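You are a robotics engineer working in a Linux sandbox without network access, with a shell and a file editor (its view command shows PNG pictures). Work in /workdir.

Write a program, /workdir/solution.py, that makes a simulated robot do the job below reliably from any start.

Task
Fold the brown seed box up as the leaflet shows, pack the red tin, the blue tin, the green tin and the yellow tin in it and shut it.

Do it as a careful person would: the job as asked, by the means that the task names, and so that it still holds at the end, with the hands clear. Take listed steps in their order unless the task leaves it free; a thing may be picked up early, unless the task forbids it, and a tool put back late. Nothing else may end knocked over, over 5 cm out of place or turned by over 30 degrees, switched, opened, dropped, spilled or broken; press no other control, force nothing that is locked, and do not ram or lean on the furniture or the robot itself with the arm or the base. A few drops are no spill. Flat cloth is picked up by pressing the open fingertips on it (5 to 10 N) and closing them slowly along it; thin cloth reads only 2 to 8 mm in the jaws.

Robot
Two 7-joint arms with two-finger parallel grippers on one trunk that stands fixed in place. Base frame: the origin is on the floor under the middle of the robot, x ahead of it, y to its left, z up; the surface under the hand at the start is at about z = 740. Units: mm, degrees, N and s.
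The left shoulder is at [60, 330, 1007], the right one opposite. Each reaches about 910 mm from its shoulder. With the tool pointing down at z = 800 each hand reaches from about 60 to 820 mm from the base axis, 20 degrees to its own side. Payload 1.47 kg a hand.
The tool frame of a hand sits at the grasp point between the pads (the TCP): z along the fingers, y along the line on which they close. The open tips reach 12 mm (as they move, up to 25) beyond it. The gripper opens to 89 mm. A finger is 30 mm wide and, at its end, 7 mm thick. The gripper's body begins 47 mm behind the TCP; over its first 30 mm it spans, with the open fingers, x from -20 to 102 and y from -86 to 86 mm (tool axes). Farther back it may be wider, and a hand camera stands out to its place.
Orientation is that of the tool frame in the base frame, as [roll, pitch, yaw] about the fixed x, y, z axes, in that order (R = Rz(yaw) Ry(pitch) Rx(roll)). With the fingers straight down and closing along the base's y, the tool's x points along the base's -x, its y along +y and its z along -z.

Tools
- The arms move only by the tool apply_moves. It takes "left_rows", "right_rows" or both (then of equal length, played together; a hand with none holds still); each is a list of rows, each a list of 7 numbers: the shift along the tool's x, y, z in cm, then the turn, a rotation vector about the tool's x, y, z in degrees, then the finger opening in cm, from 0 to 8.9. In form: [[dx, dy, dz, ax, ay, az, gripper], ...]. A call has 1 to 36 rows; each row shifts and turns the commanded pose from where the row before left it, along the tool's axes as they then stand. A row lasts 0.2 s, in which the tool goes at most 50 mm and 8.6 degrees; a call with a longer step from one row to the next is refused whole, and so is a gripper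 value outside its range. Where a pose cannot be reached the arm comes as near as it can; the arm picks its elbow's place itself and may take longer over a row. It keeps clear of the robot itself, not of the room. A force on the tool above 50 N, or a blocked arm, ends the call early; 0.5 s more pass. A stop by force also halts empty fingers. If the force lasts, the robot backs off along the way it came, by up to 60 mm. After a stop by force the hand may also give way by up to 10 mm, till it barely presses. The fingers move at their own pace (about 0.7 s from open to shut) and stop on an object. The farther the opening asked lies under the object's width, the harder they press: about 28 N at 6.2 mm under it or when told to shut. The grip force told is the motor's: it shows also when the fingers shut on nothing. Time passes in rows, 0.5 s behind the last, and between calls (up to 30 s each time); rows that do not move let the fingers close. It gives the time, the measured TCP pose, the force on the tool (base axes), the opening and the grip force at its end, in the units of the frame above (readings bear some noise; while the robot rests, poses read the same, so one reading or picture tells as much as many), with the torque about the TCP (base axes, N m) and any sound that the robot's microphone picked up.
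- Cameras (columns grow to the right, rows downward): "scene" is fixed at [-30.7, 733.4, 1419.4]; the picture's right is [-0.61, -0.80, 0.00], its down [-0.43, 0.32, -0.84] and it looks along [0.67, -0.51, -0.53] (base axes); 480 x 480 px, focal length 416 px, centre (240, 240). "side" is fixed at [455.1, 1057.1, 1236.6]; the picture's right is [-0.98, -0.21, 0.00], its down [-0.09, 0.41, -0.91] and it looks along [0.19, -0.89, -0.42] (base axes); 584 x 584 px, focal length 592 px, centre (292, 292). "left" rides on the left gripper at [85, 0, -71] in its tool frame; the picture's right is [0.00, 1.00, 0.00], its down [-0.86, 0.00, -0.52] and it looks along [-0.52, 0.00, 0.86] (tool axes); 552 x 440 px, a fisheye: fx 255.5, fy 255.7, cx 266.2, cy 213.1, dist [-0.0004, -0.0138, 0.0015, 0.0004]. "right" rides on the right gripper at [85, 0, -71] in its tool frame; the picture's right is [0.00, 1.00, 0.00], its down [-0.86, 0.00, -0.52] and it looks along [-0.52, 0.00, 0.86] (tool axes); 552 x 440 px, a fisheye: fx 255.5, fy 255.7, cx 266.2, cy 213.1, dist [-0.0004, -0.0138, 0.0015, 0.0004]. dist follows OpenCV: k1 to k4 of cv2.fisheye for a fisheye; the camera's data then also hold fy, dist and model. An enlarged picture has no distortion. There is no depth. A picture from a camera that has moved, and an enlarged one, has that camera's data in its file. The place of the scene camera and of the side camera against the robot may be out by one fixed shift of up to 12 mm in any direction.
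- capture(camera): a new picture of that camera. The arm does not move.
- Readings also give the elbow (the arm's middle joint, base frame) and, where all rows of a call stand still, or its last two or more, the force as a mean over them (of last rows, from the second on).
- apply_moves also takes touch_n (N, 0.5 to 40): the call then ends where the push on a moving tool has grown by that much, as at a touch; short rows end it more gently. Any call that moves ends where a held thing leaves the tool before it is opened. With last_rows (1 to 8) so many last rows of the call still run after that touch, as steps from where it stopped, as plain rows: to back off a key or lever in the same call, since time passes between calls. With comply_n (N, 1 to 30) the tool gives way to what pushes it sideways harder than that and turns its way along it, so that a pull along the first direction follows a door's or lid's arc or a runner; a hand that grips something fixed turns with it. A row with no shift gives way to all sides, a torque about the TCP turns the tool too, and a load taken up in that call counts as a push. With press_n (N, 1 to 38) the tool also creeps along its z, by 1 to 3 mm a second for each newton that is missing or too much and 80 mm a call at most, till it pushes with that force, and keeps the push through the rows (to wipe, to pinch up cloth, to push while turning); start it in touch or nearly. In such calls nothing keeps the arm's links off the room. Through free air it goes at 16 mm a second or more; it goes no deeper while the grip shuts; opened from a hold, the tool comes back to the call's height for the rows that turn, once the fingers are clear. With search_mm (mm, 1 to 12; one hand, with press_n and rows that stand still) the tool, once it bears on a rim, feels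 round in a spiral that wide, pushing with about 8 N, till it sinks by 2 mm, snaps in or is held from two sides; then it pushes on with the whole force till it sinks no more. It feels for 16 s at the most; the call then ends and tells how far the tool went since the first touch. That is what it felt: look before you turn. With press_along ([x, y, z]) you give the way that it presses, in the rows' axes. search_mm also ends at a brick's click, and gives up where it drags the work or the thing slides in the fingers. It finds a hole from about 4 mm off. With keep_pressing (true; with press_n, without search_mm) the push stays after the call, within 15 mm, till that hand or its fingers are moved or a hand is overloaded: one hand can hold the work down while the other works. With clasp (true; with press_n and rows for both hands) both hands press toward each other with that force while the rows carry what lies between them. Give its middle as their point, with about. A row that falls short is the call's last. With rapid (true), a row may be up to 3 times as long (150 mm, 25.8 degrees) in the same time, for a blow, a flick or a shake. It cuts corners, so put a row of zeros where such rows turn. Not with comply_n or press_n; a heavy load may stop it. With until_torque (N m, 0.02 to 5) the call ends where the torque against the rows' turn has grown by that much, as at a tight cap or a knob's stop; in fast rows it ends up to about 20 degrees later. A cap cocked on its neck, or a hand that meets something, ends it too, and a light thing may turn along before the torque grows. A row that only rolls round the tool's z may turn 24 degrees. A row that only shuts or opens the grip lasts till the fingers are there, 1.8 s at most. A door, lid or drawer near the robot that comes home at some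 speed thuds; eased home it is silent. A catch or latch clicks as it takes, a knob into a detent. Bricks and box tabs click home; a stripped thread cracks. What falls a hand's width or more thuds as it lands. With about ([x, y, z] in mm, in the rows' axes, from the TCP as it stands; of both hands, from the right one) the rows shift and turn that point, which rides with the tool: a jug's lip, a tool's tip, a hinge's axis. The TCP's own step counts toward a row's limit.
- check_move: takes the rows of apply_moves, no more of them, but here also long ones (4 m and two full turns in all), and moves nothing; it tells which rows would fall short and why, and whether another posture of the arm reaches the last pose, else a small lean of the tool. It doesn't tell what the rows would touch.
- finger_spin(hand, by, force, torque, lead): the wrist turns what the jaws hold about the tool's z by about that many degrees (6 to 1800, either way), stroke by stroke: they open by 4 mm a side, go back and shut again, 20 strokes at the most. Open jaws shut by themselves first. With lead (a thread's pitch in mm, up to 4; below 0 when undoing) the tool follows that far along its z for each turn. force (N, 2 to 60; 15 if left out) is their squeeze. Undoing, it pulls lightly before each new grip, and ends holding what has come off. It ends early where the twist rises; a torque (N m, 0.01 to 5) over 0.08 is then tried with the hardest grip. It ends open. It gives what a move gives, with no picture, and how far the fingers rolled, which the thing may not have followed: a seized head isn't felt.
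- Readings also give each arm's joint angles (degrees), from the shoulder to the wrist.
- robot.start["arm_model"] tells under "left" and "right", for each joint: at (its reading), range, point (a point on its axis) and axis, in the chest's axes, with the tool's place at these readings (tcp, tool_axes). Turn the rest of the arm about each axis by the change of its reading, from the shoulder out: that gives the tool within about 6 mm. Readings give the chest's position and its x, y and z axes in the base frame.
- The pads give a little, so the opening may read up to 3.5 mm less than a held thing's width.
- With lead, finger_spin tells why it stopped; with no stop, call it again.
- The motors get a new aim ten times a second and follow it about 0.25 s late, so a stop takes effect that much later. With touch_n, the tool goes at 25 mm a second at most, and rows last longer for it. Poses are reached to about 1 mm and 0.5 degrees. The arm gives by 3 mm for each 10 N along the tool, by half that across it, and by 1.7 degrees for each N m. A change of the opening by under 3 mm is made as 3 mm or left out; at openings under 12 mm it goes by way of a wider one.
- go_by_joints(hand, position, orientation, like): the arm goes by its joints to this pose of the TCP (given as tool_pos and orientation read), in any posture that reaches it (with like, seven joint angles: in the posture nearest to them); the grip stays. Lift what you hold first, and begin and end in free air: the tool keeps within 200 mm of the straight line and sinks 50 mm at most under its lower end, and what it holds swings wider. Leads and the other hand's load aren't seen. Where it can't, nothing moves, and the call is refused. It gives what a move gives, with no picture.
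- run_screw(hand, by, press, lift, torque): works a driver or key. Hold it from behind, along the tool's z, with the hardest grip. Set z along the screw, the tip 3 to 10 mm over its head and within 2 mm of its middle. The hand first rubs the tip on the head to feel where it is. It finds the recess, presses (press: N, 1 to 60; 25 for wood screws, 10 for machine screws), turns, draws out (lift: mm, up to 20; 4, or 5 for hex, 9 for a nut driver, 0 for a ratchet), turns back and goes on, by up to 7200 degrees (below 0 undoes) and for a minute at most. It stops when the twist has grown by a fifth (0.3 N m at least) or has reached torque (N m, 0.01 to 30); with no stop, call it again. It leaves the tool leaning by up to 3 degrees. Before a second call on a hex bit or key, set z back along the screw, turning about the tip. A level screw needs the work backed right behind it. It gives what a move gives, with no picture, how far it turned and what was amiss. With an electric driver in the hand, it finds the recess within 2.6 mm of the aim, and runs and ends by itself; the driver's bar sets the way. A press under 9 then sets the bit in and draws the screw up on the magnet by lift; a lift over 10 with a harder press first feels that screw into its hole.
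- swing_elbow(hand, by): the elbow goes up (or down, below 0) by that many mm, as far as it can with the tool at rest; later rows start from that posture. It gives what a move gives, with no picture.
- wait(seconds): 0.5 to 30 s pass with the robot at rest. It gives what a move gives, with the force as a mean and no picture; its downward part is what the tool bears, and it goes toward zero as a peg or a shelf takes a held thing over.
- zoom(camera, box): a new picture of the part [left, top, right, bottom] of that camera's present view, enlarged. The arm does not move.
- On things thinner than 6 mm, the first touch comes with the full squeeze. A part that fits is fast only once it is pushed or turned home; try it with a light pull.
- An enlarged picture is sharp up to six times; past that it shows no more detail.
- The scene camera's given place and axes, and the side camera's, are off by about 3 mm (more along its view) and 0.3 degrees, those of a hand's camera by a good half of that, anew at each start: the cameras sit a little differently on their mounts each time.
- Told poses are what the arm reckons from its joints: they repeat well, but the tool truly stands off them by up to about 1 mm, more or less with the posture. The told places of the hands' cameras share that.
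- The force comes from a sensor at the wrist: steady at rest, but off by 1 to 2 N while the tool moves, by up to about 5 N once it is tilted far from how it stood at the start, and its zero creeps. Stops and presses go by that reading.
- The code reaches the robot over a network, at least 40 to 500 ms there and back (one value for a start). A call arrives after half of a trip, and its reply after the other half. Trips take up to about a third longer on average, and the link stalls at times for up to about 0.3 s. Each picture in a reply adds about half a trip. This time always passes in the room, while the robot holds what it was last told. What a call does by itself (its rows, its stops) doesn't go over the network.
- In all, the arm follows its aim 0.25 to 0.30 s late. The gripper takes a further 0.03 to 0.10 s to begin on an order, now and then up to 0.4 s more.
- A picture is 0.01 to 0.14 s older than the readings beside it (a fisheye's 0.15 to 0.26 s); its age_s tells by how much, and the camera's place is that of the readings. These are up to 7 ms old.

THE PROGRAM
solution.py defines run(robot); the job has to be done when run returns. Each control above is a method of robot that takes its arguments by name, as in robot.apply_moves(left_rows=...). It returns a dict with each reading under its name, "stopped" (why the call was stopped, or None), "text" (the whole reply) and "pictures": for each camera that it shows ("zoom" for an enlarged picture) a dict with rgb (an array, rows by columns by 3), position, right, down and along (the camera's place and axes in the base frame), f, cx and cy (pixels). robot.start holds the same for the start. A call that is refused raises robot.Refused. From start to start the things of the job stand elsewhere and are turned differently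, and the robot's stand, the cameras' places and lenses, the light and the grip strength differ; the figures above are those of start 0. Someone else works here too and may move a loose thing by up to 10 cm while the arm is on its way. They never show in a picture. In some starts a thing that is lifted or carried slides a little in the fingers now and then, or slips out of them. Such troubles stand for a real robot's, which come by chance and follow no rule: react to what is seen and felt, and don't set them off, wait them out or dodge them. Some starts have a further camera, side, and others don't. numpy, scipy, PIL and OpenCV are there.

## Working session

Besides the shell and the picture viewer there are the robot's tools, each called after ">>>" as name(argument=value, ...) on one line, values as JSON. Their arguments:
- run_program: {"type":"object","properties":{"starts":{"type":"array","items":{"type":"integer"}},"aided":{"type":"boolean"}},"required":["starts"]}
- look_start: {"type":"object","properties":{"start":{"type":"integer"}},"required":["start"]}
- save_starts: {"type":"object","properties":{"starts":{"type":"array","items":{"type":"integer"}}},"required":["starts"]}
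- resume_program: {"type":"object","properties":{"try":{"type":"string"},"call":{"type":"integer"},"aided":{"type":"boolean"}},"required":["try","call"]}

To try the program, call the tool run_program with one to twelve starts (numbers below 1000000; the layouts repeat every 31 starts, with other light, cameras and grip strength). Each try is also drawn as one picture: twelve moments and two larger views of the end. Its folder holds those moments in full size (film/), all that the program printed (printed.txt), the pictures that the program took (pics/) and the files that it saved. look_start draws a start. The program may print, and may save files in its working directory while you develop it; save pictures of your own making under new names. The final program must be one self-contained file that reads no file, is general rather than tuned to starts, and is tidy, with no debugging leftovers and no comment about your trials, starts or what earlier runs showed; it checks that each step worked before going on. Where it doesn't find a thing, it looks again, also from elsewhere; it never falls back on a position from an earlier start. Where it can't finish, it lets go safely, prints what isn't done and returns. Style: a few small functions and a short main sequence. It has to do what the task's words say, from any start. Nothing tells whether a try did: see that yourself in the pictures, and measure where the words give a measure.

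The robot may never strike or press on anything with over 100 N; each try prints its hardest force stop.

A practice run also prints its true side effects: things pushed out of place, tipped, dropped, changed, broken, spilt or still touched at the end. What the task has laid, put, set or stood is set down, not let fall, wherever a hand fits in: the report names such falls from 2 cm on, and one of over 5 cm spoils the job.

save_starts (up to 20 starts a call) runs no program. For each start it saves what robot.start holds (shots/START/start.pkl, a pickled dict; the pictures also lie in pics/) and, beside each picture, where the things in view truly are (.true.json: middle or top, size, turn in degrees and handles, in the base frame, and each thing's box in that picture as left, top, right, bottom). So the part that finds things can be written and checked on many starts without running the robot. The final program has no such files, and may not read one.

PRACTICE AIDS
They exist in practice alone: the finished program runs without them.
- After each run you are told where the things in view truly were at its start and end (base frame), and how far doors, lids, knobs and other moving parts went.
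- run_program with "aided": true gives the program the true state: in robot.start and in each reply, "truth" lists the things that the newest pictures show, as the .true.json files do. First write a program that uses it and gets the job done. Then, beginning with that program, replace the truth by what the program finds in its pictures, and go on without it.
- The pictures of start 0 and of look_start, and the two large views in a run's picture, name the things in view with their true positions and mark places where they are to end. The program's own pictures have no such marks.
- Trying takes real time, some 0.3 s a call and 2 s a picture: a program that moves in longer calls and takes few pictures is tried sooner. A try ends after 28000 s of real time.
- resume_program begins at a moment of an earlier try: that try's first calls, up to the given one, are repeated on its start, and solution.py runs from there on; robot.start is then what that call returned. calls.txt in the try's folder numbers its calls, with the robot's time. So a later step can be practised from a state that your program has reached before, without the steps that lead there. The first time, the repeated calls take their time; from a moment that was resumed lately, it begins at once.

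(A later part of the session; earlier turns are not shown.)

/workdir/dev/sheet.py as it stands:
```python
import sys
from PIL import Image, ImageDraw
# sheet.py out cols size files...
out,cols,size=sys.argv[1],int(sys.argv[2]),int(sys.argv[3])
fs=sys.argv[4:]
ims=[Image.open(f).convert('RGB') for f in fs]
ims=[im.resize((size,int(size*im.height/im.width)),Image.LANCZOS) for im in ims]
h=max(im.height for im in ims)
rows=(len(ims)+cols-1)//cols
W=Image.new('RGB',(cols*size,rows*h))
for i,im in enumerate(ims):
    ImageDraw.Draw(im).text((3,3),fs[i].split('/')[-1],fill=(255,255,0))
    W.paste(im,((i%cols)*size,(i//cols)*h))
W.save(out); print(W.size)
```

View /workdir/view/a.png

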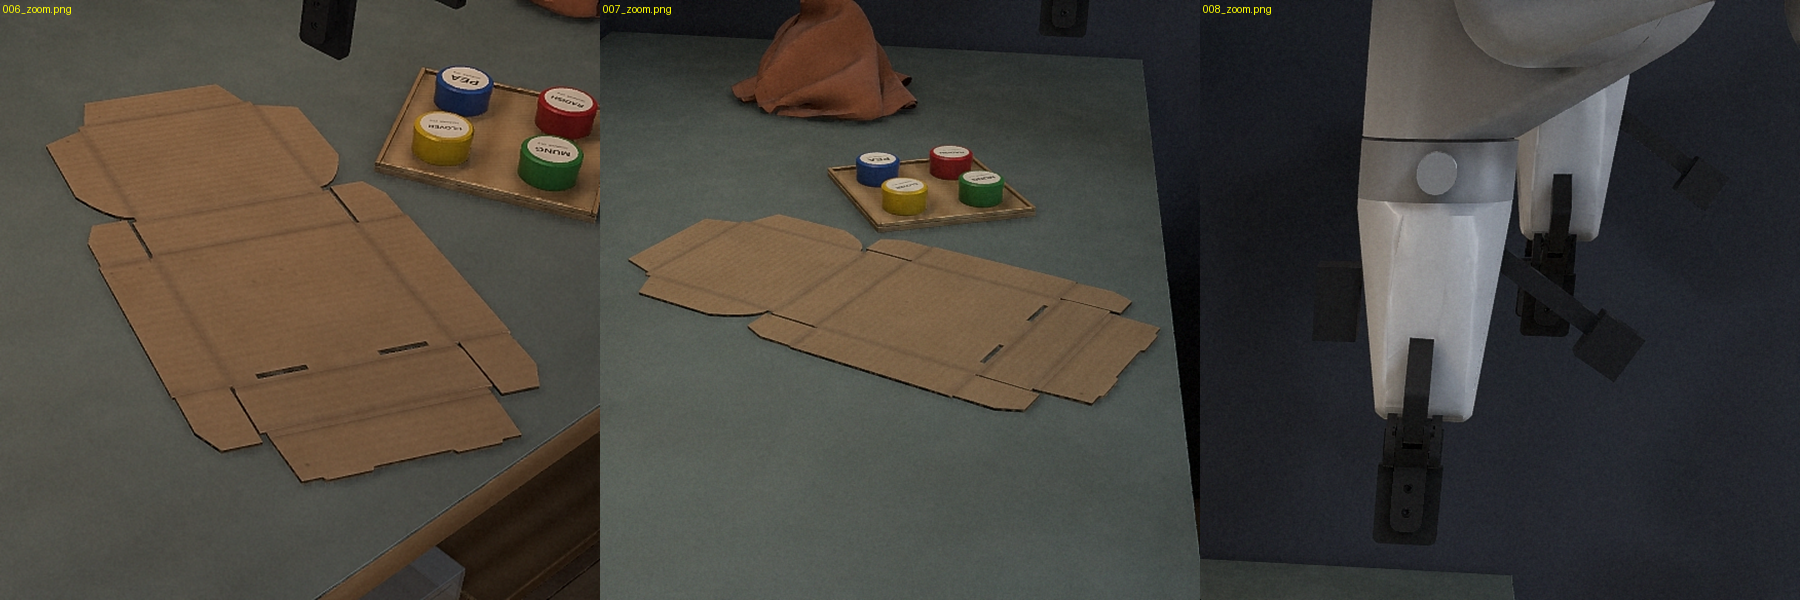

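```bash
cd /workdir
cat > dev/lib0.py <<'E'
import numpy as np, pickle, time
from scipy.spatial.transform import Rotation as Rot
HANDS=('left','right')
def unit(v):
    v=np.asarray(v,float); return v/np.linalg.norm(v)
def frame(p=(0,0,0),R=None):
    T=np.eye(4); T[:3,3]=p
    if R is not None: T[:3,:3]=R
    return T
def turn(axis,deg,about=(0,0,0)):
    R=Rot.from_rotvec(unit(axis)*np.radians(deg)).as_matrix(); a=np.asarray(about,float)
    return frame(a-R@a,R)
def aim(z,x):
    z=unit(z); y=unit(np.cross(z,x)); return np.column_stack([np.cross(y,z),y,z])
def at(p,R,tool=(0,0,0)):
    return frame(np.asarray(p,float)-R@np.asarray(tool,float),R)
def blend(A,B,s):
    rv=Rot.from_matrix(A[:3,:3].T@B[:3,:3]).as_rotvec()
    return frame(A[:3,3]+(B[:3,3]-A[:3,3])*s,A[:3,:3]@Rot.from_rotvec(rv*s).as_matrix())
def gap(A,B):
    return np.linalg.norm(A[:3,3]-B[:3,3]),np.degrees(Rot.from_matrix(A[:3,:3].T@B[:3,:3]).magnitude())
SHORT={'front wall':'FW','wall top':'WT','inner wall':'IW','left front ear':'LFE','right front ear':'RFE','left back ear':'LBE','right back ear':'RBE','left side':'LS','right side':'RS','back wall':'BW','lid':'LID','lid flap':'FL','left lid wing':'LW','right lid wing':'RW'}
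class Rig:
    def __init__(s,robot):
        s.robot=robot; s.last=robot.start; s.B=np.eye(4)
        s.cmd={h:s.pose(h) for h in HANDS}; s.grip={h:min(89,s.last[h+'_width']) for h in HANDS}
    def pose(s,h):
        return frame(s.last[h+'_tool_pos'],Rot.from_euler('xyz',s.last[h+'_orientation'],degrees=True).as_matrix())
    def force(s,h): return np.array(s.last[h+'_wrist_force'])
    def move(s,paths,step=40,spin=8,**opt):
        paths={h:[(w if isinstance(w,tuple) else (w,None)) for w in (p if isinstance(p,list) else [p])] for h,p in paths.items()}
        n=max(len(p) for p in paths.values()); seq={h:[] for h in paths}; cur={h:(s.cmd[h],s.grip[h]) for h in paths}
        for i in range(n):
            nxt={}
            for h,p in paths.items():
                T,g=p[min(i,len(p)-1)]; nxt[h]=(cur[h][0] if T is None else T,cur[h][1] if g is None else g)
            k=max(1,*[int(np.ceil(max(d/step,a/spin)-1e-6)) for d,a in (gap(cur[h][0],nxt[h][0]) for h in paths)])
            for h in paths: seq[h]+=[(blend(cur[h][0],nxt[h][0],(j+1)/k),nxt[h][1]) for j in range(k)]
            cur=nxt
        N=len(next(iter(seq.values())))
        for a in range(0,N,36):
            args={}
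            for h in paths:
                rows=[]
                for T,g in seq[h][a:a+36]:
                    D=np.linalg.inv(s.cmd[h])@T
                    rows.append([*map(float,D[:3,3]/10),*map(float,Rot.from_matrix(D[:3,:3]).as_rotvec(degrees=True)),float(g)/10])
                    s.cmd[h],s.grip[h]=T,g
                args[h+'_rows']=rows
            s.last=s.robot.apply_moves(**args,**opt)
            if s.last['stopped'] or 'press_n' in opt or 'comply_n' in opt:
                for h in paths: s.cmd[h]=s.pose(h)
            if s.last['stopped']: return s.last['stopped']
    def say(s,tag,hands=HANDS):
        o=f"{tag} t={s.last['time']:.0f}"
        for h in hands:
            P=np.linalg.inv(s.B)@s.pose(h); C=np.linalg.inv(s.B)@s.cmd[h]
            o+=f" {h[0]}:p{P[:3,3].round(1)} e{(P[:3,3]-C[:3,3]).round(1)} F{(s.B[:3,:3].T@s.force(h)).round(1)} w{s.last[h+'_width']}"
        if s.last['stopped']: o+=' STOP '+str(s.last['stopped'])[:70]
        print(o,tr(s.last))
def tr(r):
    o=[]
    for t in r.get('truth',[]):
        if t['name']=='brown seed box': o.append(f"box{[int(v) for v in t['centre']]},{t['yaw']:.0f},{t['tilt']}")
        elif 'now' in t and abs(t['now'])>0.5: o.append(f"{SHORT[t['name'][15:]]}={t['now']:.0f}")
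    return ' '.join(o)
def true_box(r):
    t=[t for t in r['truth'] if t['name']=='brown seed box'][0]
    return frame([t['centre'][0],t['centre'][1],740])@turn([0,0,1],t['yaw'])
np.set_printoptions(suppress=True,linewidth=200)
E
cat > dev/e1.py <<'E'
def run(robot):
    import os; print(os.getcwd())
    g=Rig(robot); B=true_box(robot.start)
    # camera straight down over the blank
    R=aim([0,0,-1],[-1,0,0]); R=Rot.from_euler('y',31.2,degrees=True).as_matrix()@R
    for y in (-90,50,200):
        c=(B@[0,y,260,1])[:3]
        t=time.time()
        g.move({'left':at(c,R,[85,0,-71])})
        if y==-90: print(time.time()-t,{k:v for k,v in g.last.items() if k not in('pictures','truth')},list(g.last['pictures']))
        g.say('m',['left'])
        r=robot.zoom(camera='left',box=[116,63,416,363]); 
        if y==-90: print(list(r))
    r=robot.capture(camera='left'); print(list(r))
    R=aim([0,0,-1],[-1,0,0])
    c=(B@[0,0,20,1])[:3]
    g.move({'left':(at(c,R,[0,0,25]),0)}); g.say('above',['left'])
    g.move({'left':at(c-[0,0,30],R,[0,0,25])},step=1,touch_n=3); g.say('touch',['left']); print(g.last['text'])
    g.move({'left':[None,None]}); g.say('still',['left'])
    for i in range(3):
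        g.move({'left':frame([0,0,-1])@g.cmd['left']}); g.say('down1',['left'])
    g.move({'left':[None,None]}); g.say('still',['left'])
    g.move({'left':[None,None]}); g.say('still',['left'])
    for i in range(4):
        g.move({'left':frame([0,1,0])@g.cmd['left']}); g.say('y+1',['left'])
    g.move({'left':frame([0,20,0])@g.cmd['left']},step=4); g.say('y+20',['left'])
    r=robot.capture(camera='scene'); print(tr(r))
    g.move({'left':frame([0,0,20])@g.cmd['left']},step=4); g.say('up',['left'])
    g.move({'left':frame([0,220,0])@g.cmd['left']}); g.say('side',['left'])
    g.move({'left':frame([0,0,-30])@g.cmd['left']},step=1,touch_n=3); g.say('touch',['left'])
    g.move({'left':frame([0,0,-1])@g.cmd['left']}); g.say('down1',['left'])
    g.move({'left':frame([0,0,50])@g.cmd['left']})
E
cat dev/lib0.py dev/e1.py > solution.py
```

```text
(no output)
```

>>> run_program(starts=[0], aided=true)

```text
start 0: the program ran to its end; ended at 41 s after 26 calls; force stops 0; side effects: none; picture: runs/004_start0/film.png
truly, at the start (base frame, mm): brown seed box middle [535.0, 36.0, 741.0], turned -111.0 degrees; tin middle [561.0, -306.0, 758.0], turned 15.0 degrees; brown seed box inside top [537.0, 35.0, 743.0], turned -111.0 degrees; tin middle [636.0, -268.0, 758.0], turned 24.0 degrees; tin middle [522.0, -232.0, 758.0], turned 33.0 degrees; tin middle [597.0, -193.0, 758.0], turned 42.0 degrees; brown seed box front wall middle [444.0, 72.0, 741.0], turned to -0.0 degrees (shut 90.0, open 0.0); brown seed box wall top middle [420.0, 81.0, 741.0], turned to -0.0 degrees (shut 90.0, open 0.0); brown seed box inner wall middle [398.0, 90.0, 741.0], turned to 0.0 degrees (shut 90.0, open 0.0); brown seed box left front ear middle [479.0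, 168.0, 741.0], turned to -0.0 degrees (shut 90.0, open 0.0); brown seed box left side middle [573.0, 132.0, 741.0], turned to 0.0 degrees (shut 90.0, open 0.0); brown seed box right front ear middle [404.0, -23.0, 741.0], turned to -0.0 degrees (shut 90.0, open 0.0); brown seed box right side middle [497.0, -60.0, 741.0], turned to 0.0 degrees (shut 90.0, open 0.0); brown seed box back wall middle [626.0, 0.0, 741.0], turned to -0.0 degrees (shut 90.0, open 0.0); brown seed box left back ear middle [664.0, 96.0, 741.0], turned to 0.0 degrees (shut 90.0, open 0.0); brown seed box right back ear middle [588.0, -96.0, 741.0], turned to 0.0 degrees (shut 90.0, open 0.0)
truly, at the end (base frame, mm): brown seed box middle [535.0, 36.0, 741.0], turned -111.0 degrees; tin middle [561.0, -306.0, 758.0], turned 15.0 degrees; brown seed box inside top [537.0, 35.0, 743.0], turned -111.0 degrees; tin middle [636.0, -268.0, 758.0], turned 24.0 degrees; tin middle [522.0, -232.0, 758.0], turned 33.0 degrees; tin middle [597.0, -193.0, 758.0], turned 42.0 degrees; brown seed box left front ear middle [479.0, 168.0, 741.0], turned to -0.0 degrees (shut 90.0, open 0.0); brown seed box inner wall middle [398.0, 90.0, 741.0], turned to 0.0 degrees (shut 90.0, open 0.0); brown seed box wall top middle [420.0, 81.0, 741.0], turned to -0.0 degrees (shut 90.0, open 0.0); brown seed box front wall middle [444.0, 72.0, 741.0], turned to -0.0 degrees (shut 90.0, open 0.0); brown seed box left side middle [573.0, 132.0, 741.0], turned to 0.0 degrees (shut 90.0, open 0.0); brown seed box right front ear middle [404.0, -23.0, 741.0], turned to -0.0 degrees (shut 90.0, open 0.0); tin board middle [579.0, -250.0, 745.0], turned 27.0 degrees; brown seed box left back ear middle [664.0, 96.0, 741.0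], turned to 0.0 degrees (shut 90.0, open 0.0); brown seed box right side middle [497.0, -60.0, 741.0], turned to 0.0 degrees (shut 90.0, open 0.0); brown seed box right back ear middle [588.0, -96.0, 741.0], turned to 0.0 degrees (shut 90.0, open 0.0)
truly, parts that move: brown seed box front wall turns from 90 (shut) to 0 (open) degrees: -0 at the start, -0 to -0 on the way, -0 at the end; brown seed box wall top turns from 90 (shut) to 0 (open) degrees: -0 at the start, -0 to -0 on the way, -0 at the end; brown seed box inner wall turns from 90 (shut) to 0 (open) degrees: 0 at the start, 0 to 0 on the way, 0 at the end; brown seed box left front ear turns from 90 (shut) to 0 (open) degrees: -0 at the start, -0 to -0 on the way, -0 at the end; brown seed box left side turns from 90 (shut) to 0 (open) degrees: 0 at the start, 0 to 0 on the way, 0 at the end; brown seed box right front ear turns from 90 (shut) to 0 (open) degrees: -0 at the start, -0 to -0 on the way, -0 at the end; brown seed box right side turns from 90 (shut) to 0 (open) degrees: 0 at the start, 0 to 0 on the way, 0 at the end; brown seed box back wall turns from 90 (shut) to 0 (open) degrees: -0 at the start, -0 to -0 on the way, -0 at the end
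36, 741],-111,0
time: 15.5
left_tool_pos: [347.1, 107.5, 764.5]
left_orientation: [-179.9, -0.1, -179.8]
left_wrist_force: [0.1, 0.0, 0.1]
left_torque: [0.0, 0.0, 0.02]
left_width: 0.0
left_gripper_force: 22.6
left_joint angles: [21.4, 5.5, 15.7, 151.1, -3.4, 23.7, -139.7]
left_elbow: [128.0, 288.1, 1293.9]
right_tool_pos: [374.6, -272.3, 1082.7]
right_orientation: [-180.0, 0.1, 179.9]
right_wrist_force: [0.0, 0.0, 0.1]
right_torque: [-0.01, 0.0, 0.0]
right_width: 88.7
right_gripper_force: 0.0
right_joint angles: [73.1, -46.4, -40.0, 124.5, -27.9, 93.7, -138.9]
right_elbow: [39.0, -516.1, 1238.1]
left joints allow a turn about the tool's z of: [40.0, -320.0]
chest position: [-0.1, -0.1, 1007.1]
chest axes: [[1.0, 0.0, 0.0], [0.0, 1.0, 0.0], [0.0, 0.0, 1.0]]
stopped in row 22 (left hand): the force on the tool changed by as much as was asked; the commanded pose now lies on the row's line, as far along as the tool got
still t=18 l:p[346.3 108.  764.3] e[-0.8  0.5 -0.2] F[0.2 0.  0. ] w0.0 box[535, 36, 741],-111,0
down1 t=18 l:p[346.4 107.9 764.2] e[-0.7  0.4  0.7] F[-0.5  0.4  2.7] w0.0 box[535, 36, 741],-111,0
down1 t=20 l:p[346.4 107.9 764.2] e[-0.7  0.4  1.7] F[-1.6  1.3  5.7] w0.0 box[535, 36, 741],-111,0
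down1 t=21 l:p[346.4 107.9 764.2] e[-0.7  0.4  2.7] F[-2.5  1.8  8.3] w0.0 box[535, 36, 741],-111,0
still t=22 l:p[346.4 107.9 764.2] e[-0.7  0.4  2.7] F[-2.5  1.9  8.3] w0.0 box[535, 36, 741],-111,0
still t=23 l:p[346.4 107.9 764.2] e[-0.7  0.4  2.7] F[-2.4  1.8  8.2] w0.0 box[535, 36, 741],-111,0
y+1 t=24 l:p[346.4 107.9 764.2] e[-0.7 -0.6  2.7] F[-3.8  0.3  8.3] w0.0 box[535, 36, 741],-111,0
y+1 t=25 l:p[346.5 108.1 764.2] e[-0.6 -1.4  2.7] F[-3.5 -2.1  7.3] w0.0 box[535, 36, 741],-111,0
y+1 t=26 l:p[346.5 108.1 764.2] e[-0.6 -2.4  2.7] F[-3.3 -2.2  7.3] w0.0 box[535, 36, 741],-111,0
y+1 t=27 l:p[347.3 109.3 764.2] e[ 0.2 -2.2  2.7] F[-2.4 -3.1  6.7] w0.0 box[535, 36, 741],-111,0
y+20 t=29 l:p[347.6 129.6 764.4] e[ 0.5 -1.9  2.9] F[-0.9 -4.1  6.8] w0.0 box[535, 36, 741],-111,0
box[535, 36, 741],-111,0
up t=31 l:p[347.2 132.3 781.1] e[ 0.1  0.8 -0.4] F[ 0.1 -0.2 -0.2] w0.0 box[535, 36, 741],-111,0
side t=34 l:p[346.8 351.7 781.9] e[-0.3  0.2  0.4] F[ 0.1 -0.3  0.2] w0.0 box[535, 36, 741],-111,0
touch t=38 l:p[347.2 351.7 764.3] e[0. 0. 0.] F[0.  0.  0.2] w0.0 STOP stopped in row 20 (left hand): the force on the tool changed by as muc box[535, 36, 741],-111,0
down1 t=39 l:p[347.2 351.7 764.3] e[0. 0. 1.] F[-1.  -0.1  3.2] w0.0 box[535, 36, 741],-111,0
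```

```bash
cd /workdir && head -8 runs/004_start0/printed.txt | cut -c1-2600; cat runs/004_start0/calls.txt | head -12; ls runs/004_start0/pics | grep png | head -30
```

```text
/workdir/runs/004_start0
1.4897010326385498 {'stopped': None, 'text': "time: 2.3\nleft_tool_pos: [488.1, 68.3, 895.7]\nleft_orientation: [-180.0, -31.1, -179.9]\nleft_wrist_force: [0.4, 0.4, 0.9]\nleft_torque: [-0.05, -0.03, 0.03]\nleft_width: 88.7\nleft_gripper_force: 0.1\nleft_joint angles: [23.4, 33.5, 2.4, 82.4, 11.7, 92.6, -156.7]\nleft_elbow: [248.0, 246.9, 1223.0]\nright_tool_pos: [374.6, -272.3, 1082.7]\nright_orientation: [-180.0, 0.1, 179.9]\nright_wrist_force: [0.0, 0.1, -0.2]\nright_torque: [-0.02, -0.01, -0.01]\nright_width: 88.7\nright_gripper_force: 0.1\nright_joint angles: [73.1, -46.4, -40.0, 124.5, -27.9, 93.7, -138.9]\nright_elbow: [39.0, -516.1, 1238.1]\nleft joints allow a turn about the tool's z of: [20.0, -360.0]\nchest position: [-0.1, -0.1, 1007.1]\nchest axes: [[1.0, 0.0, 0.0], [0.0, 1.0, 0.0], [0.0, 0.0, 1.0]]", 'time': 2.3, 'left_tool_pos': [488.1, 68.3, 895.7], 'left_orientation': [-180.0, -31.1, -179.9], 'left_wrist_force': [0.4, 0.4, 0.9], 'left_torque': [-0.05, -0.03, 0.03], 'left_width': 88.7, 'left_gripper_force': 0.1, 'left_joint angles': [23.4, 33.5, 2.4, 82.4, 11.7, 92.6, -156.7], 'left_elbow': [248.0, 246.9, 1223.0], 'right_tool_pos': [374.6, -272.3, 1082.7], 'right_orientation': [-180.0, 0.1, 179.9], 'right_wrist_force': [0.0, 0.1, -0.2], 'right_torque': [-0.02, -0.01, -0.01], 'right_width': 88.7, 'right_gripper_force': 0.1, 'right_joint angles': [73.1, -46.4, -40.0, 124.5, -27.9, 93.7, -138.9], 'right_elbow': [39.0, -516.1, 1238.1], "left joints allow a turn about the tool's z of": [20.0, -360.0], 'chest position': [-0.1, -0.1, 1007.1], 'chest axes': [[1.0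, 0.0, 0.0], [0.0, 1.0, 0.0], [0.0, 0.0, 1.0]]} []
m t=2 l:p[488.1  68.3 895.7] e[1.2 0.  0.5] F[0.4 0.4 0.9] w88.7 box[535, 36, 741],-111,0
['stopped', 'text', '1.38 times; it has an f, cx and cy of its own', 'truth', 'pictures']
m t=4 l:p[569.6  37.1 895.5] e[-48.   19.    0.3] F[0.8 0.4 1.6] w88.7 box[535, 36, 741],-111,0
m t=6 l:p[569.8  37.1 895.8] e[-187.8   72.8    0.6] F[0.5 0.2 1.1] w88.7 box[535, 36, 741],-111,0
['stopped', 'text', 'taken', 'truth', 'pictures']
above t=10 l:p[347.4 107.3 783.9] e[-187.6   71.3   -1.1] F[ 0.2 -0.1  0.1] w0.0 box[535, 36, 741],-111,0
1 2.3 s apply_moves
2 2.6 s zoom
3 4.4 s apply_moves
4 4.8 s zoom
5 6.1 s apply_moves
6 6.4 s zoom
7 6.9 s capture
8 10.4 s apply_moves
9 15.5 s apply_moves
10 17.5 s apply_moves
11 18.5 s apply_moves
12 19.6 s apply_moves
000_left.png
000_right.png
000_scene.png
000_side.png
002_zoom.png
004_zoom.png
007_zoom.png
008_left.png
025_scene.png
```

```bash
cd /workdir && cat > dev/cam.py <<'E'
import numpy as np, json, cv2
from PIL import Image
def load(path):
    d=json.load(open(path[:-4]+'.json')); d={k:(np.array(v) if isinstance(v,list) else v) for k,v in d.items()}
    d['rgb']=np.array(Image.open(path).convert('RGB')); return d
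def project(pic,P):
    d=np.asarray(P,float)-pic['position']
    x,y,z=d@pic['right'],d@pic['down'],d@pic['along']
    if pic.get('model')=='fisheye':
        r=np.hypot(x,y)+1e-9; th=np.arctan2(r,z); k=pic['dist']
        s=th*(1+k[0]*th**2+k[1]*th**4+k[2]*th**6+k[3]*th**8)/r
    else: s=1/np.maximum(z,1e-6)
    return np.stack([pic['cx']+pic['f']*x*s-0.5,pic['cy']+pic.get('fy',pic['f'])*y*s-0.5],-1)
def ortho(pic,T,xr,yr,res):
    X,Y=np.meshgrid(np.arange(xr[0],xr[1],res),np.arange(yr[1],yr[0],-res))
    P=T[:3,3]+X[...,None]*T[:3,0]+Y[...,None]*T[:3,1]
    uv=project(pic,P).astype(np.float32)
    return cv2.remap(pic['rgb'],uv[...,0],uv[...,1],cv2.INTER_CUBIC)
def grid(im,xr,yr,res,step=20):
    im=im.copy(); o=im.copy()
    for x in range(int(np.ceil(xr[0]/step))*step,int(xr[1]),step):
        u=int(round((x-xr[0])/res)); cv2.line(o,(u,0),(u,im.shape[0]),(0,255,255),1); cv2.putText(im,str(x),(u+2,12),0,0.4,(255,255,0));cv2.putText(o,str(x),(u+2,12),0,0.4,(255,255,0))
    for y in range(int(np.ceil(yr[0]/step))*step,int(yr[1]),step):
        v=int(round((yr[1]-y)/res)); cv2.line(o,(0,v),(im.shape[1],v),(0,255,255),1); cv2.putText(im,str(y),(2,v-2),0,0.4,(255,255,0));cv2.putText(o,str(y),(2,v-2),0,0.4,(255,255,0))
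    return cv2.addWeighted(im,0.75,o,0.25,0)
E
cat > dev/e1.py <<'E'
def run(robot):
    g=Rig(robot); B=true_box(robot.start)
    R=aim([0,0,-1],[-1,0,0])
    def zm(cam,P,half):
        pic=robot.capture(camera=cam)['pictures'][cam] if cam in HANDS else robot.start['pictures'][cam]
        u,v=project(pic,P); robot.zoom(camera=cam,box=[int(u-half),int(v-half),int(u+half),int(v+half)])
    for y in (-90,60,210):
        c=(B@[0,y,0,1])[:3]
        g.move({'left':at(c+[-60,0,300],R,[85,0,-71])})
        g.say('m',['left'])
        zm('left',c,110)
    # look at the left gripper with the right camera
    P=np.array([430,100,900.])
    g.move({'left':at(P,R)})
    Rr=aim([0,1,-0.3],[0,0,1])
    g.move({'right':at([430,-200,960],Rr)}); g.say('r'); print(g.last['text'][-300:])
    for yaw in (0,-90):
        for w in (89,40,0):
            g.move({'left':[(at(P,turn([0,0,1],-yaw)[:3,:3]@R),w),None,None,None]}); g.say('w',['left'])
            zm('right',P+[0,0,20],70)
        zm('right',P+[0,0,60],150)
    g.move({'left':at([900,300,900],R)}); print(g.last['text'][-500:], g.last['stopped'])
    r=robot.check_move(left_rows=[[-30,0,0,0,0,0,0]]); print(r)
E
sed -n '/^def project/,/^def ortho/p' dev/cam.py | head -n -1 >> dev/lib0.py
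cat dev/lib0.py dev/e1.py > solution.py
```

```text
(no output)
```

>>> run_program(starts=[3], aided=true)

```text
start 3: the program crashed; ended at 19 s after 22 calls; force stops 0; side effects: none; picture: runs/005_start3/film.png
truly, at the start (base frame, mm): brown seed box middle [503.0, 223.0, 741.0], turned 4.0 degrees; tin middle [447.0, -123.0, 758.0], turned -89.0 degrees; brown seed box inside top [503.0, 225.0, 743.0], turned 4.0 degrees; tin middle [466.0, -205.0, 758.0], turned -80.0 degrees; tin middle [529.0, -104.0, 758.0], turned -71.0 degrees; tin middle [548.0, -186.0, 758.0], turned -62.0 degrees; brown seed box left side middle [400.0, 216.0, 741.0], turned to 0.0 degrees (shut 90.0, open 0.0); brown seed box left front ear middle [407.0, 116.0, 741.0], turned to -0.0 degrees (shut 90.0, open 0.0); brown seed box front wall middle [510.0, 125.0, 741.0], turned to -0.0 degrees (shut 90.0, open 0.0); brown seed box left back ear middle [393.0, 313.0, 741.0], turned to 0.0 degrees (shut 90.0, open 0.0); brown seed box wall top middle [512.0, 101.0, 741.0], turned to -0.0 degrees (shut 90.0, open 0.0); brown seed box inner wall middle [514.0, 76.0, 741.0], turned to 0.0 degrees (shut 90.0, open 0.0); brown seed box back wall middle [495.0, 321.0, 741.0], turned to -0.0 degrees (shut 90.0, open 0.0); tin board middle [498.0, -154.0, 745.0], turned -77.0 degrees; brown seed box right side middle [606.0, 231.0, 741.0], turned to 0.0 degrees (shut 90.0, open 0.0); brown seed box right front ear middle [613.0, 131.0, 741.0], turned to -0.0 degrees (shut 90.0, open 0.0)
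truly, at the end (base frame, mm): brown seed box middle [503.0, 223.0, 741.0], turned 4.0 degrees; tin middle [447.0, -123.0, 758.0], turned -89.0 degrees; brown seed box inside top [503.0, 225.0, 743.0], turned 4.0 degrees; tin middle [466.0, -205.0, 758.0], turned -80.0 degrees; tin middle [529.0, -104.0, 758.0], turned -71.0 degrees; tin middle [548.0, -186.0, 758.0], turned -62.0 degrees; brown seed box left front ear middle [407.0, 116.0, 741.0], turned to -0.0 degrees (shut 90.0, open 0.0); brown seed box wall top middle [512.0, 101.0, 741.0], turned to -0.0 degrees (shut 90.0, open 0.0); brown seed box front wall middle [510.0, 125.0, 741.0], turned to -0.0 degrees (shut 90.0, open 0.0); brown seed box inner wall middle [514.0, 76.0, 741.0], turned to 0.0 degrees (shut 90.0, open 0.0); brown seed box left side middle [400.0, 216.0, 741.0], turned to 0.0 degrees (shut 90.0, open 0.0); tin board middle [498.0, -154.0, 745.0], turned -77.0 degrees; brown seed box right front ear middle [613.0, 131.0, 741.0], turned to -0.0 degrees (shut 90.0, open 0.0); brown seed box left back ear middle [393.0, 313.0, 741.0], turned to 0.0 degrees (shut 90.0, open 0.0); brown seed box right side middle [606.0, 231.0, 741.0], turned to 0.0 degrees (shut 90.0, open 0.0); brown seed box back wall middle [495.0, 321.0, 741.0], turned to -0.0 degrees (shut 90.0, open 0.0)
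truly, parts that move: brown seed box left side turns from 90 (shut) to 0 (open) degrees: 0 at the start, 0 to 0 on the way, 0 at the end; brown seed box left front ear turns from 90 (shut) to 0 (open) degrees: -0 at the start, -0 to -0 on the way, -0 at the end; brown seed box front wall turns from 90 (shut) to 0 (open) degrees: -0 at the start, -0 to -0 on the way, -0 at the end; brown seed box left back ear turns from 90 (shut) to 0 (open) degrees: 0 at the start, 0 to 0 on the way, 0 at the end; brown seed box wall top turns from 90 (shut) to 0 (open) degrees: -0 at the start, -0 to -0 on the way, -0 at the end; brown seed box inner wall turns from 90 (shut) to 0 (open) degrees: 0 at the start, 0 to 0 on the way, 0 at the end; brown seed box back wall turns from 90 (shut) to 0 (open) degrees: -0 at the start, -0 to -0 on the way, -0 at the end; brown seed box right side turns from 90 (shut) to 0 (open) degrees: 0 at the start, 0 to 0 on the way, 0 at the end
m t=1 l:p[534.8 132.5 969.2] e[ 0.5 -0.7  0.2] F[0.3 0.1 0.5] w88.9 box[503, 223, 741],4,0
m t=3 l:p[523.8 282.9 969.2] e[-0.   0.   0.2] F[0.1 0.2 0.2] w88.9 box[503, 223, 741],4,0
m t=7 l:p[513.6 431.9 969.4] e[ 0.2 -0.6  0.4] F[0.2 0.  0.4] w88.9 box[503, 223, 741],4,0
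r t=13 l:p[429.6  99.8 899.9] e[-0.4 -0.2 -0.1] F[0.3 0.4 0. ] w88.9 r:p[ 430.2 -200.8  959.6] e[ 0.2 -0.8 -0.4] F[ 0.7 -0.4 -0.1] w88.9 box[503, 223, 741],4,0
th: 88.9
right_gripper_force: 0.0
right_joint angles: [50.1, 1.6, -66.0, 139.2, 68.2, 88.2, -141.9]
right_elbow: [115.9, -338.1, 1298.9]
right joints allow a turn about the tool's z of: [320.0, -30.0]
chest position: [-0.1, 0.2, 1007.0]
chest axes: [[1.0, 0.0, 0.0], [0.0, 1.0, 0.0], [0.0, 0.0, 1.0]]
w t=14 l:p[429.6  99.8 899.9] e[-0.4 -0.2 -0.1] F[ 0.3  0.3 -0.1] w88.9 box[503, 223, 741],4,0
w t=16 l:p[429.6  99.8 899.9] e[-0.4 -0.2 -0.1] F[0.2 0.2 0. ] w40.3 box[503, 223, 741],4,0
w t=18 l:p[429.6  99.8 899.9] e[-0.4 -0.2 -0.1] F[ 0.3  0.3 -0.1] w0.0 box[503, 223, 741],4,0
Traceback (most recent call last):
  File "solution.py", line 99, in run
    zm('right',P+[0,0,60],150)
    ~~^^^^^^^^^^^^^^^^^^^^^^^^
  File "solution.py", line 84, in zm
    u,v=project(pic,P); robot.zoom(camera=cam,box=[int(u-half),int(v-half),int(u+half),int(v+half)])
                        ~~~~~~~~~~^^^^^^^^^^^^^^^^^^^^^^^^^^^^^^^^^^^^^^^^^^^^^^^^^^^^^^^^^^^^^^^^^^
Refused: -77 is not a number from 0 to 440
```

```bash
cd /workdir && ls runs/005_start3/pics | grep png | tr '\n' ' '; cat runs/005_start3/pics/003_zoom.json; python3 - <<'E'
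import sys; sys.path.insert(0,'dev')
from cam import *; from lib0 import frame,turn
T=frame([503,223,742.8])@turn([0,0,1],4.3)
ims=[]
for n,yr in (('003',(-180,-20)),('006',(40,180)),('009',(150,310))):
    p=load(f'runs/005_start3/pics/{n}_zoom.png')
    ims.append(grid(ortho(p,T,(-140,140),yr,0.3),(-140,140),yr,0.3))
Image.fromarray(np.vstack(ims[::-1])).save('view/a.png')
E
python3 dev/sheet.py view/b.png 3 552 runs/005_start3/pics/{014,017,020}_zoom.png runs/005_start3/pics/{013,019}_right.png
```

```text
000_left.png 000_right.png 000_scene.png 000_side.png 002_left.png 003_zoom.png 005_left.png 006_zoom.png 009_left.png 010_zoom.png 015_right.png 016_zoom.png 018_right.png 019_zoom.png 022_right.png 023_zoom.png 024_right.png {"position": [449.7, 132.8, 1038.6], "right": [-0.0014, 1.0, 0.001], "down": [0.8573, 0.0007, 0.5149], "along": [0.5149, 0.0015, -0.8573], "f": 455.1, "cx": 279.5, "cy": 506.0, "age_s": 0.197}Traceback (most recent call last):
  File "<stdin>", line 6, in <module>
  File "/workdir/dev/cam.py", line 4, in load
    d=json.load(open(path[:-4]+'.json')); d={k:(np.array(v) if isinstance(v,list) else v) for k,v in d.items()}
                ~~~~^^^^^^^^^^^^^^^^^^^
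FileNotFoundError: [Errno 2] No such file or directory: 'runs/005_start3/pics/009_zoom.json'
Traceback (most recent call last):
  File "/workdir/dev/sheet.py", line 6, in <module>
    ims=[Image.open(f).convert('RGB') for f in fs]
         ~~~~~~~~~~^^^
FileNotFoundError: [Errno 2] No such file or directory: 'runs/005_start3/pics/014_zoom.png'
```

View /workdir/view/a.png

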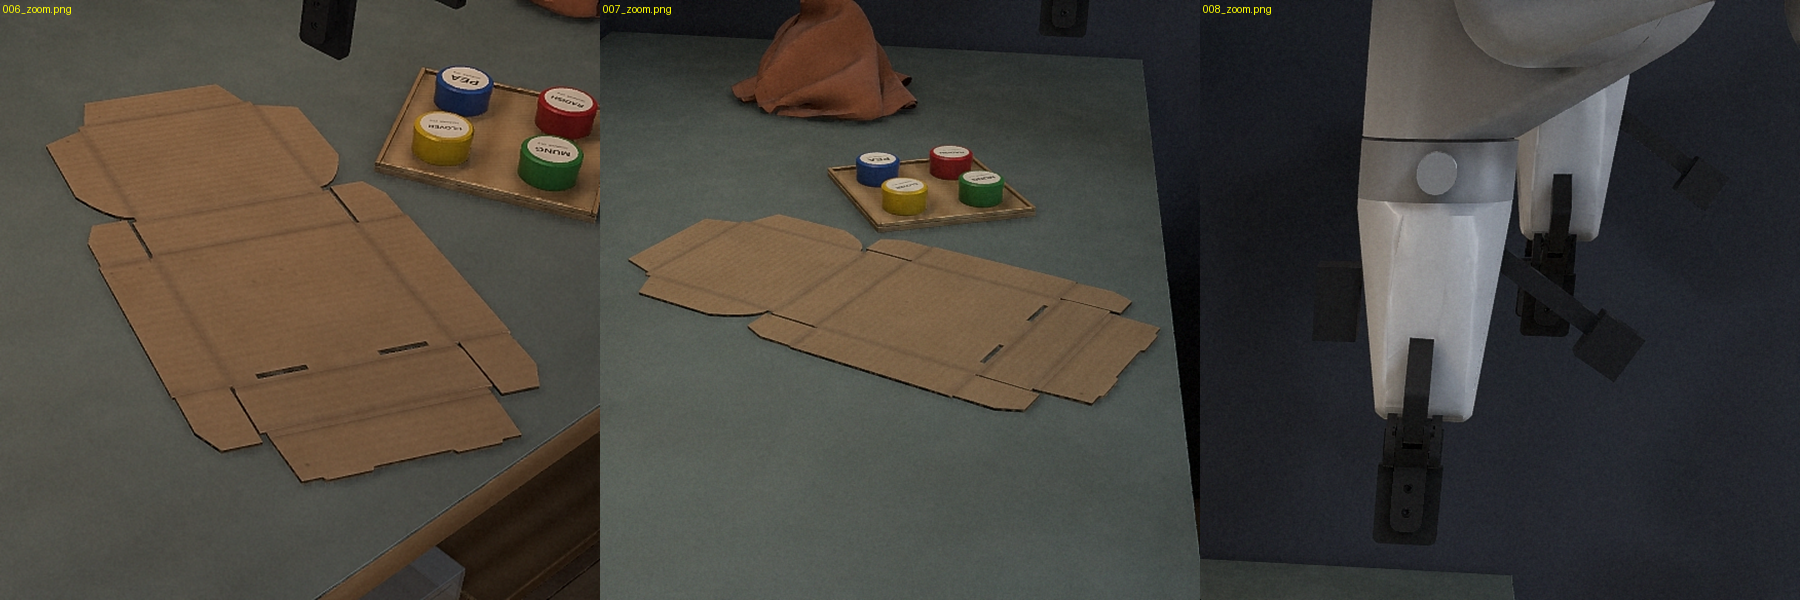

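View /workdir/view/b.png

```text
The path /workdir/view/b.png does not exist. Please provide a valid path.
```

```bash
cd /workdir && python3 - <<'E'
import sys; sys.path.insert(0,'dev')
from cam import *; from lib0 import frame,turn
T=frame([503,223,742.8])@turn([0,0,1],4.3)
ims=[]
for n,yr in (('003',(-180,-20)),('006',(40,150)),('010',(150,310))):
    p=load(f'runs/005_start3/pics/{n}_zoom.png')
    ims.append(grid(ortho(p,T,(-140,140),yr,0.3),(-140,140),yr,0.3))
Image.fromarray(np.vstack(ims[::-1])).save('view/a.png')
E
python3 dev/sheet.py view/b.png 4 450 runs/005_start3/pics/{016,019,023}_zoom.png runs/005_start3/pics/015_right.png
```

```text
(1800, 450)
```

View /workdir/view/a.png

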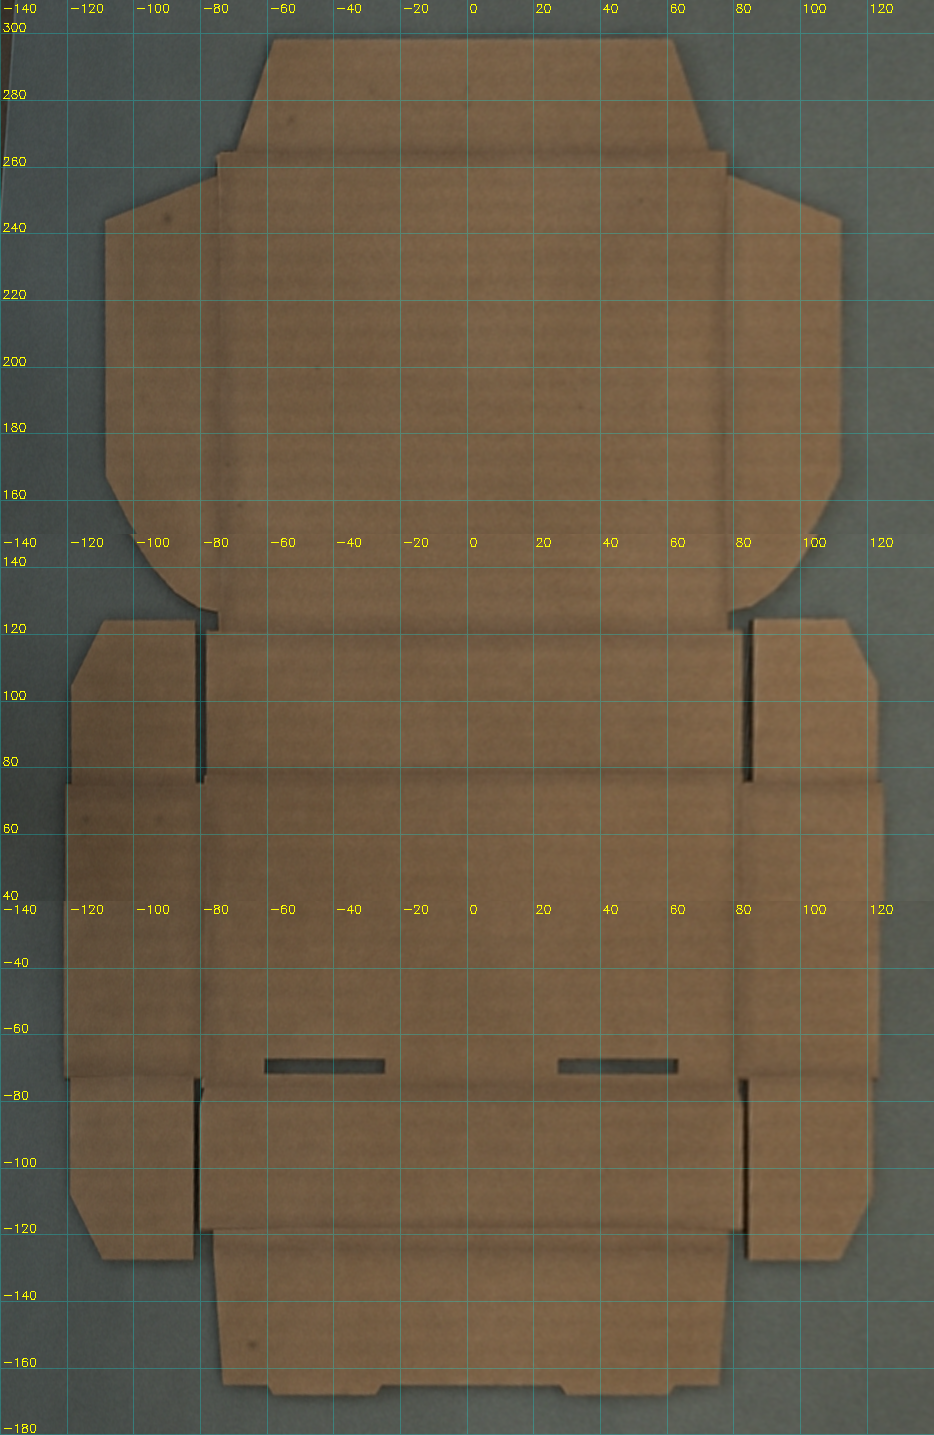

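View /workdir/view/b.png

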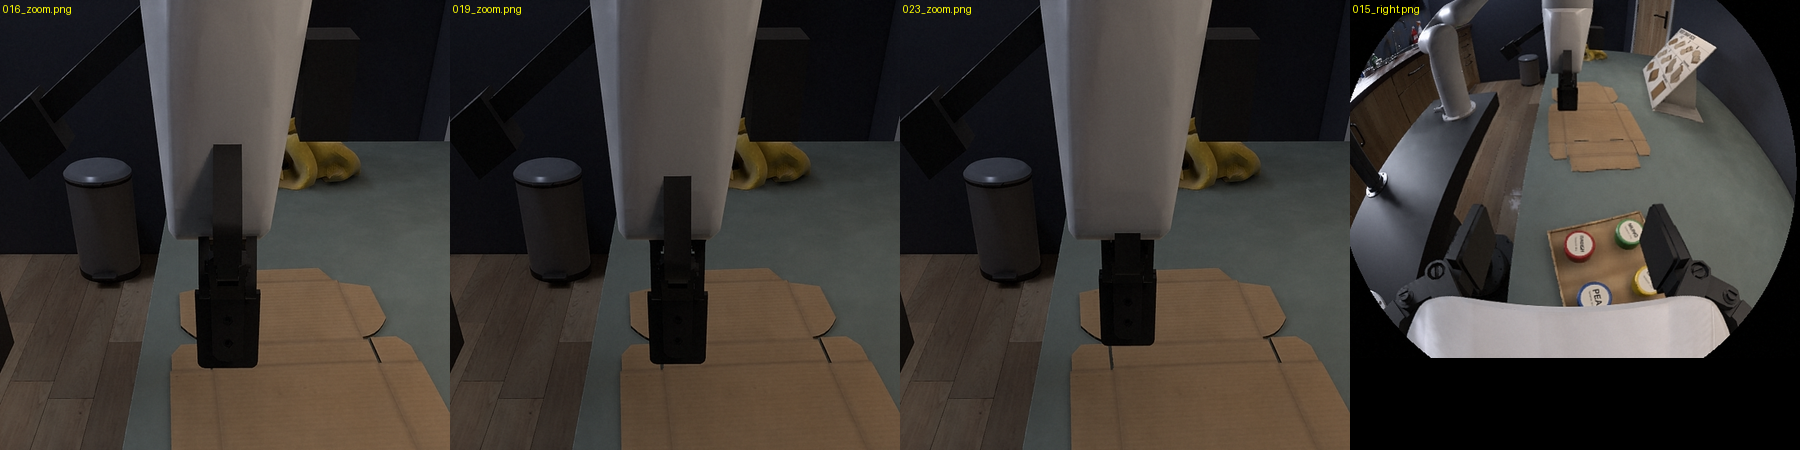

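```bash
cd /workdir
cat > dev/e1.py <<'E'
def run(robot):
    g=Rig(robot)
    R=aim([0,0,-1],[-1,0,0])
    pic=robot.capture(camera='right')['pictures']['right']
    def zm(cam,P,half):
        u,v=project(pic,P); v=max(v,half); robot.zoom(camera=cam,box=[int(u-half),int(v-half),int(u+half),int(v+half)])
    P=np.array([430,60,860.])
    R2=turn([0,0,1],90)[:3,:3]@R
    for w in (89,40,0):
        g.move({'left':[(at(P,R2),w),None,None,None]}); g.say('w',['left'])
        zm('right',P+[0,0,30],80)
    zm('right',P+[0,0,100],150)
    g.move({'left':at(P,R)})
    zm('right',P+[0,0,100],150)
    g.move({'right':at([430,-250,960],R)})
    for w in (0,10,20,30,45,60,75,89):
        g.move({'left':[(at([640,20,768 if w<50 else 762],R),w),None,None]})
        g.move({'left':at([640,20,745],R)},step=1.5,touch_n=2); g.move({'left':frame([0,0,-1])@g.cmd['left']}); print(w,g.last['left_width'],g.last['left_tool_pos'][2],g.force('left'))
        g.move({'left':at([640,20,772],R)})
    g.move({'left':[(at([500,200,775],R),0),None,None,None]})
    g.move({'left':at([500,200,745],R)},step=1.5,touch_n=2); g.move({'left':frame([0,0,-1])@g.cmd['left']}); print('card',g.last['left_tool_pos'][2],g.force('left'))
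    g.move({'left':frame([0,0,-2])@g.cmd['left']}); g.say('press',['left'])
    g.move({'left':frame([10,0,0])@g.cmd['left']},step=3); g.say('slide',['left'])
    g.move({'left':at([500,100,800],R)}); 
    g.move({'right':[(at([500,-150,800],R),0)]})
    r=robot.check_move(right_rows=[[0,1,0,0,0,0,0]]*22); print(r['text'],list(r))
    g.move({'left':at([900,300,900],R)}); print(g.last['text'][-300:], g.last['stopped'])
E
cat dev/lib0.py dev/e1.py > solution.py; cat runs/005_start3/calls.txt | tail -12
```

```text
10 9.2 s apply_moves
11 12.7 s apply_moves
12 14.2 s apply_moves
13 14.2 s capture
14 14.3 s zoom
15 16.1 s apply_moves
16 16.2 s capture
17 16.3 s zoom
18 18.2 s apply_moves
19 18.2 s capture
20 18.3 s zoom
21 18.5 s capture
```

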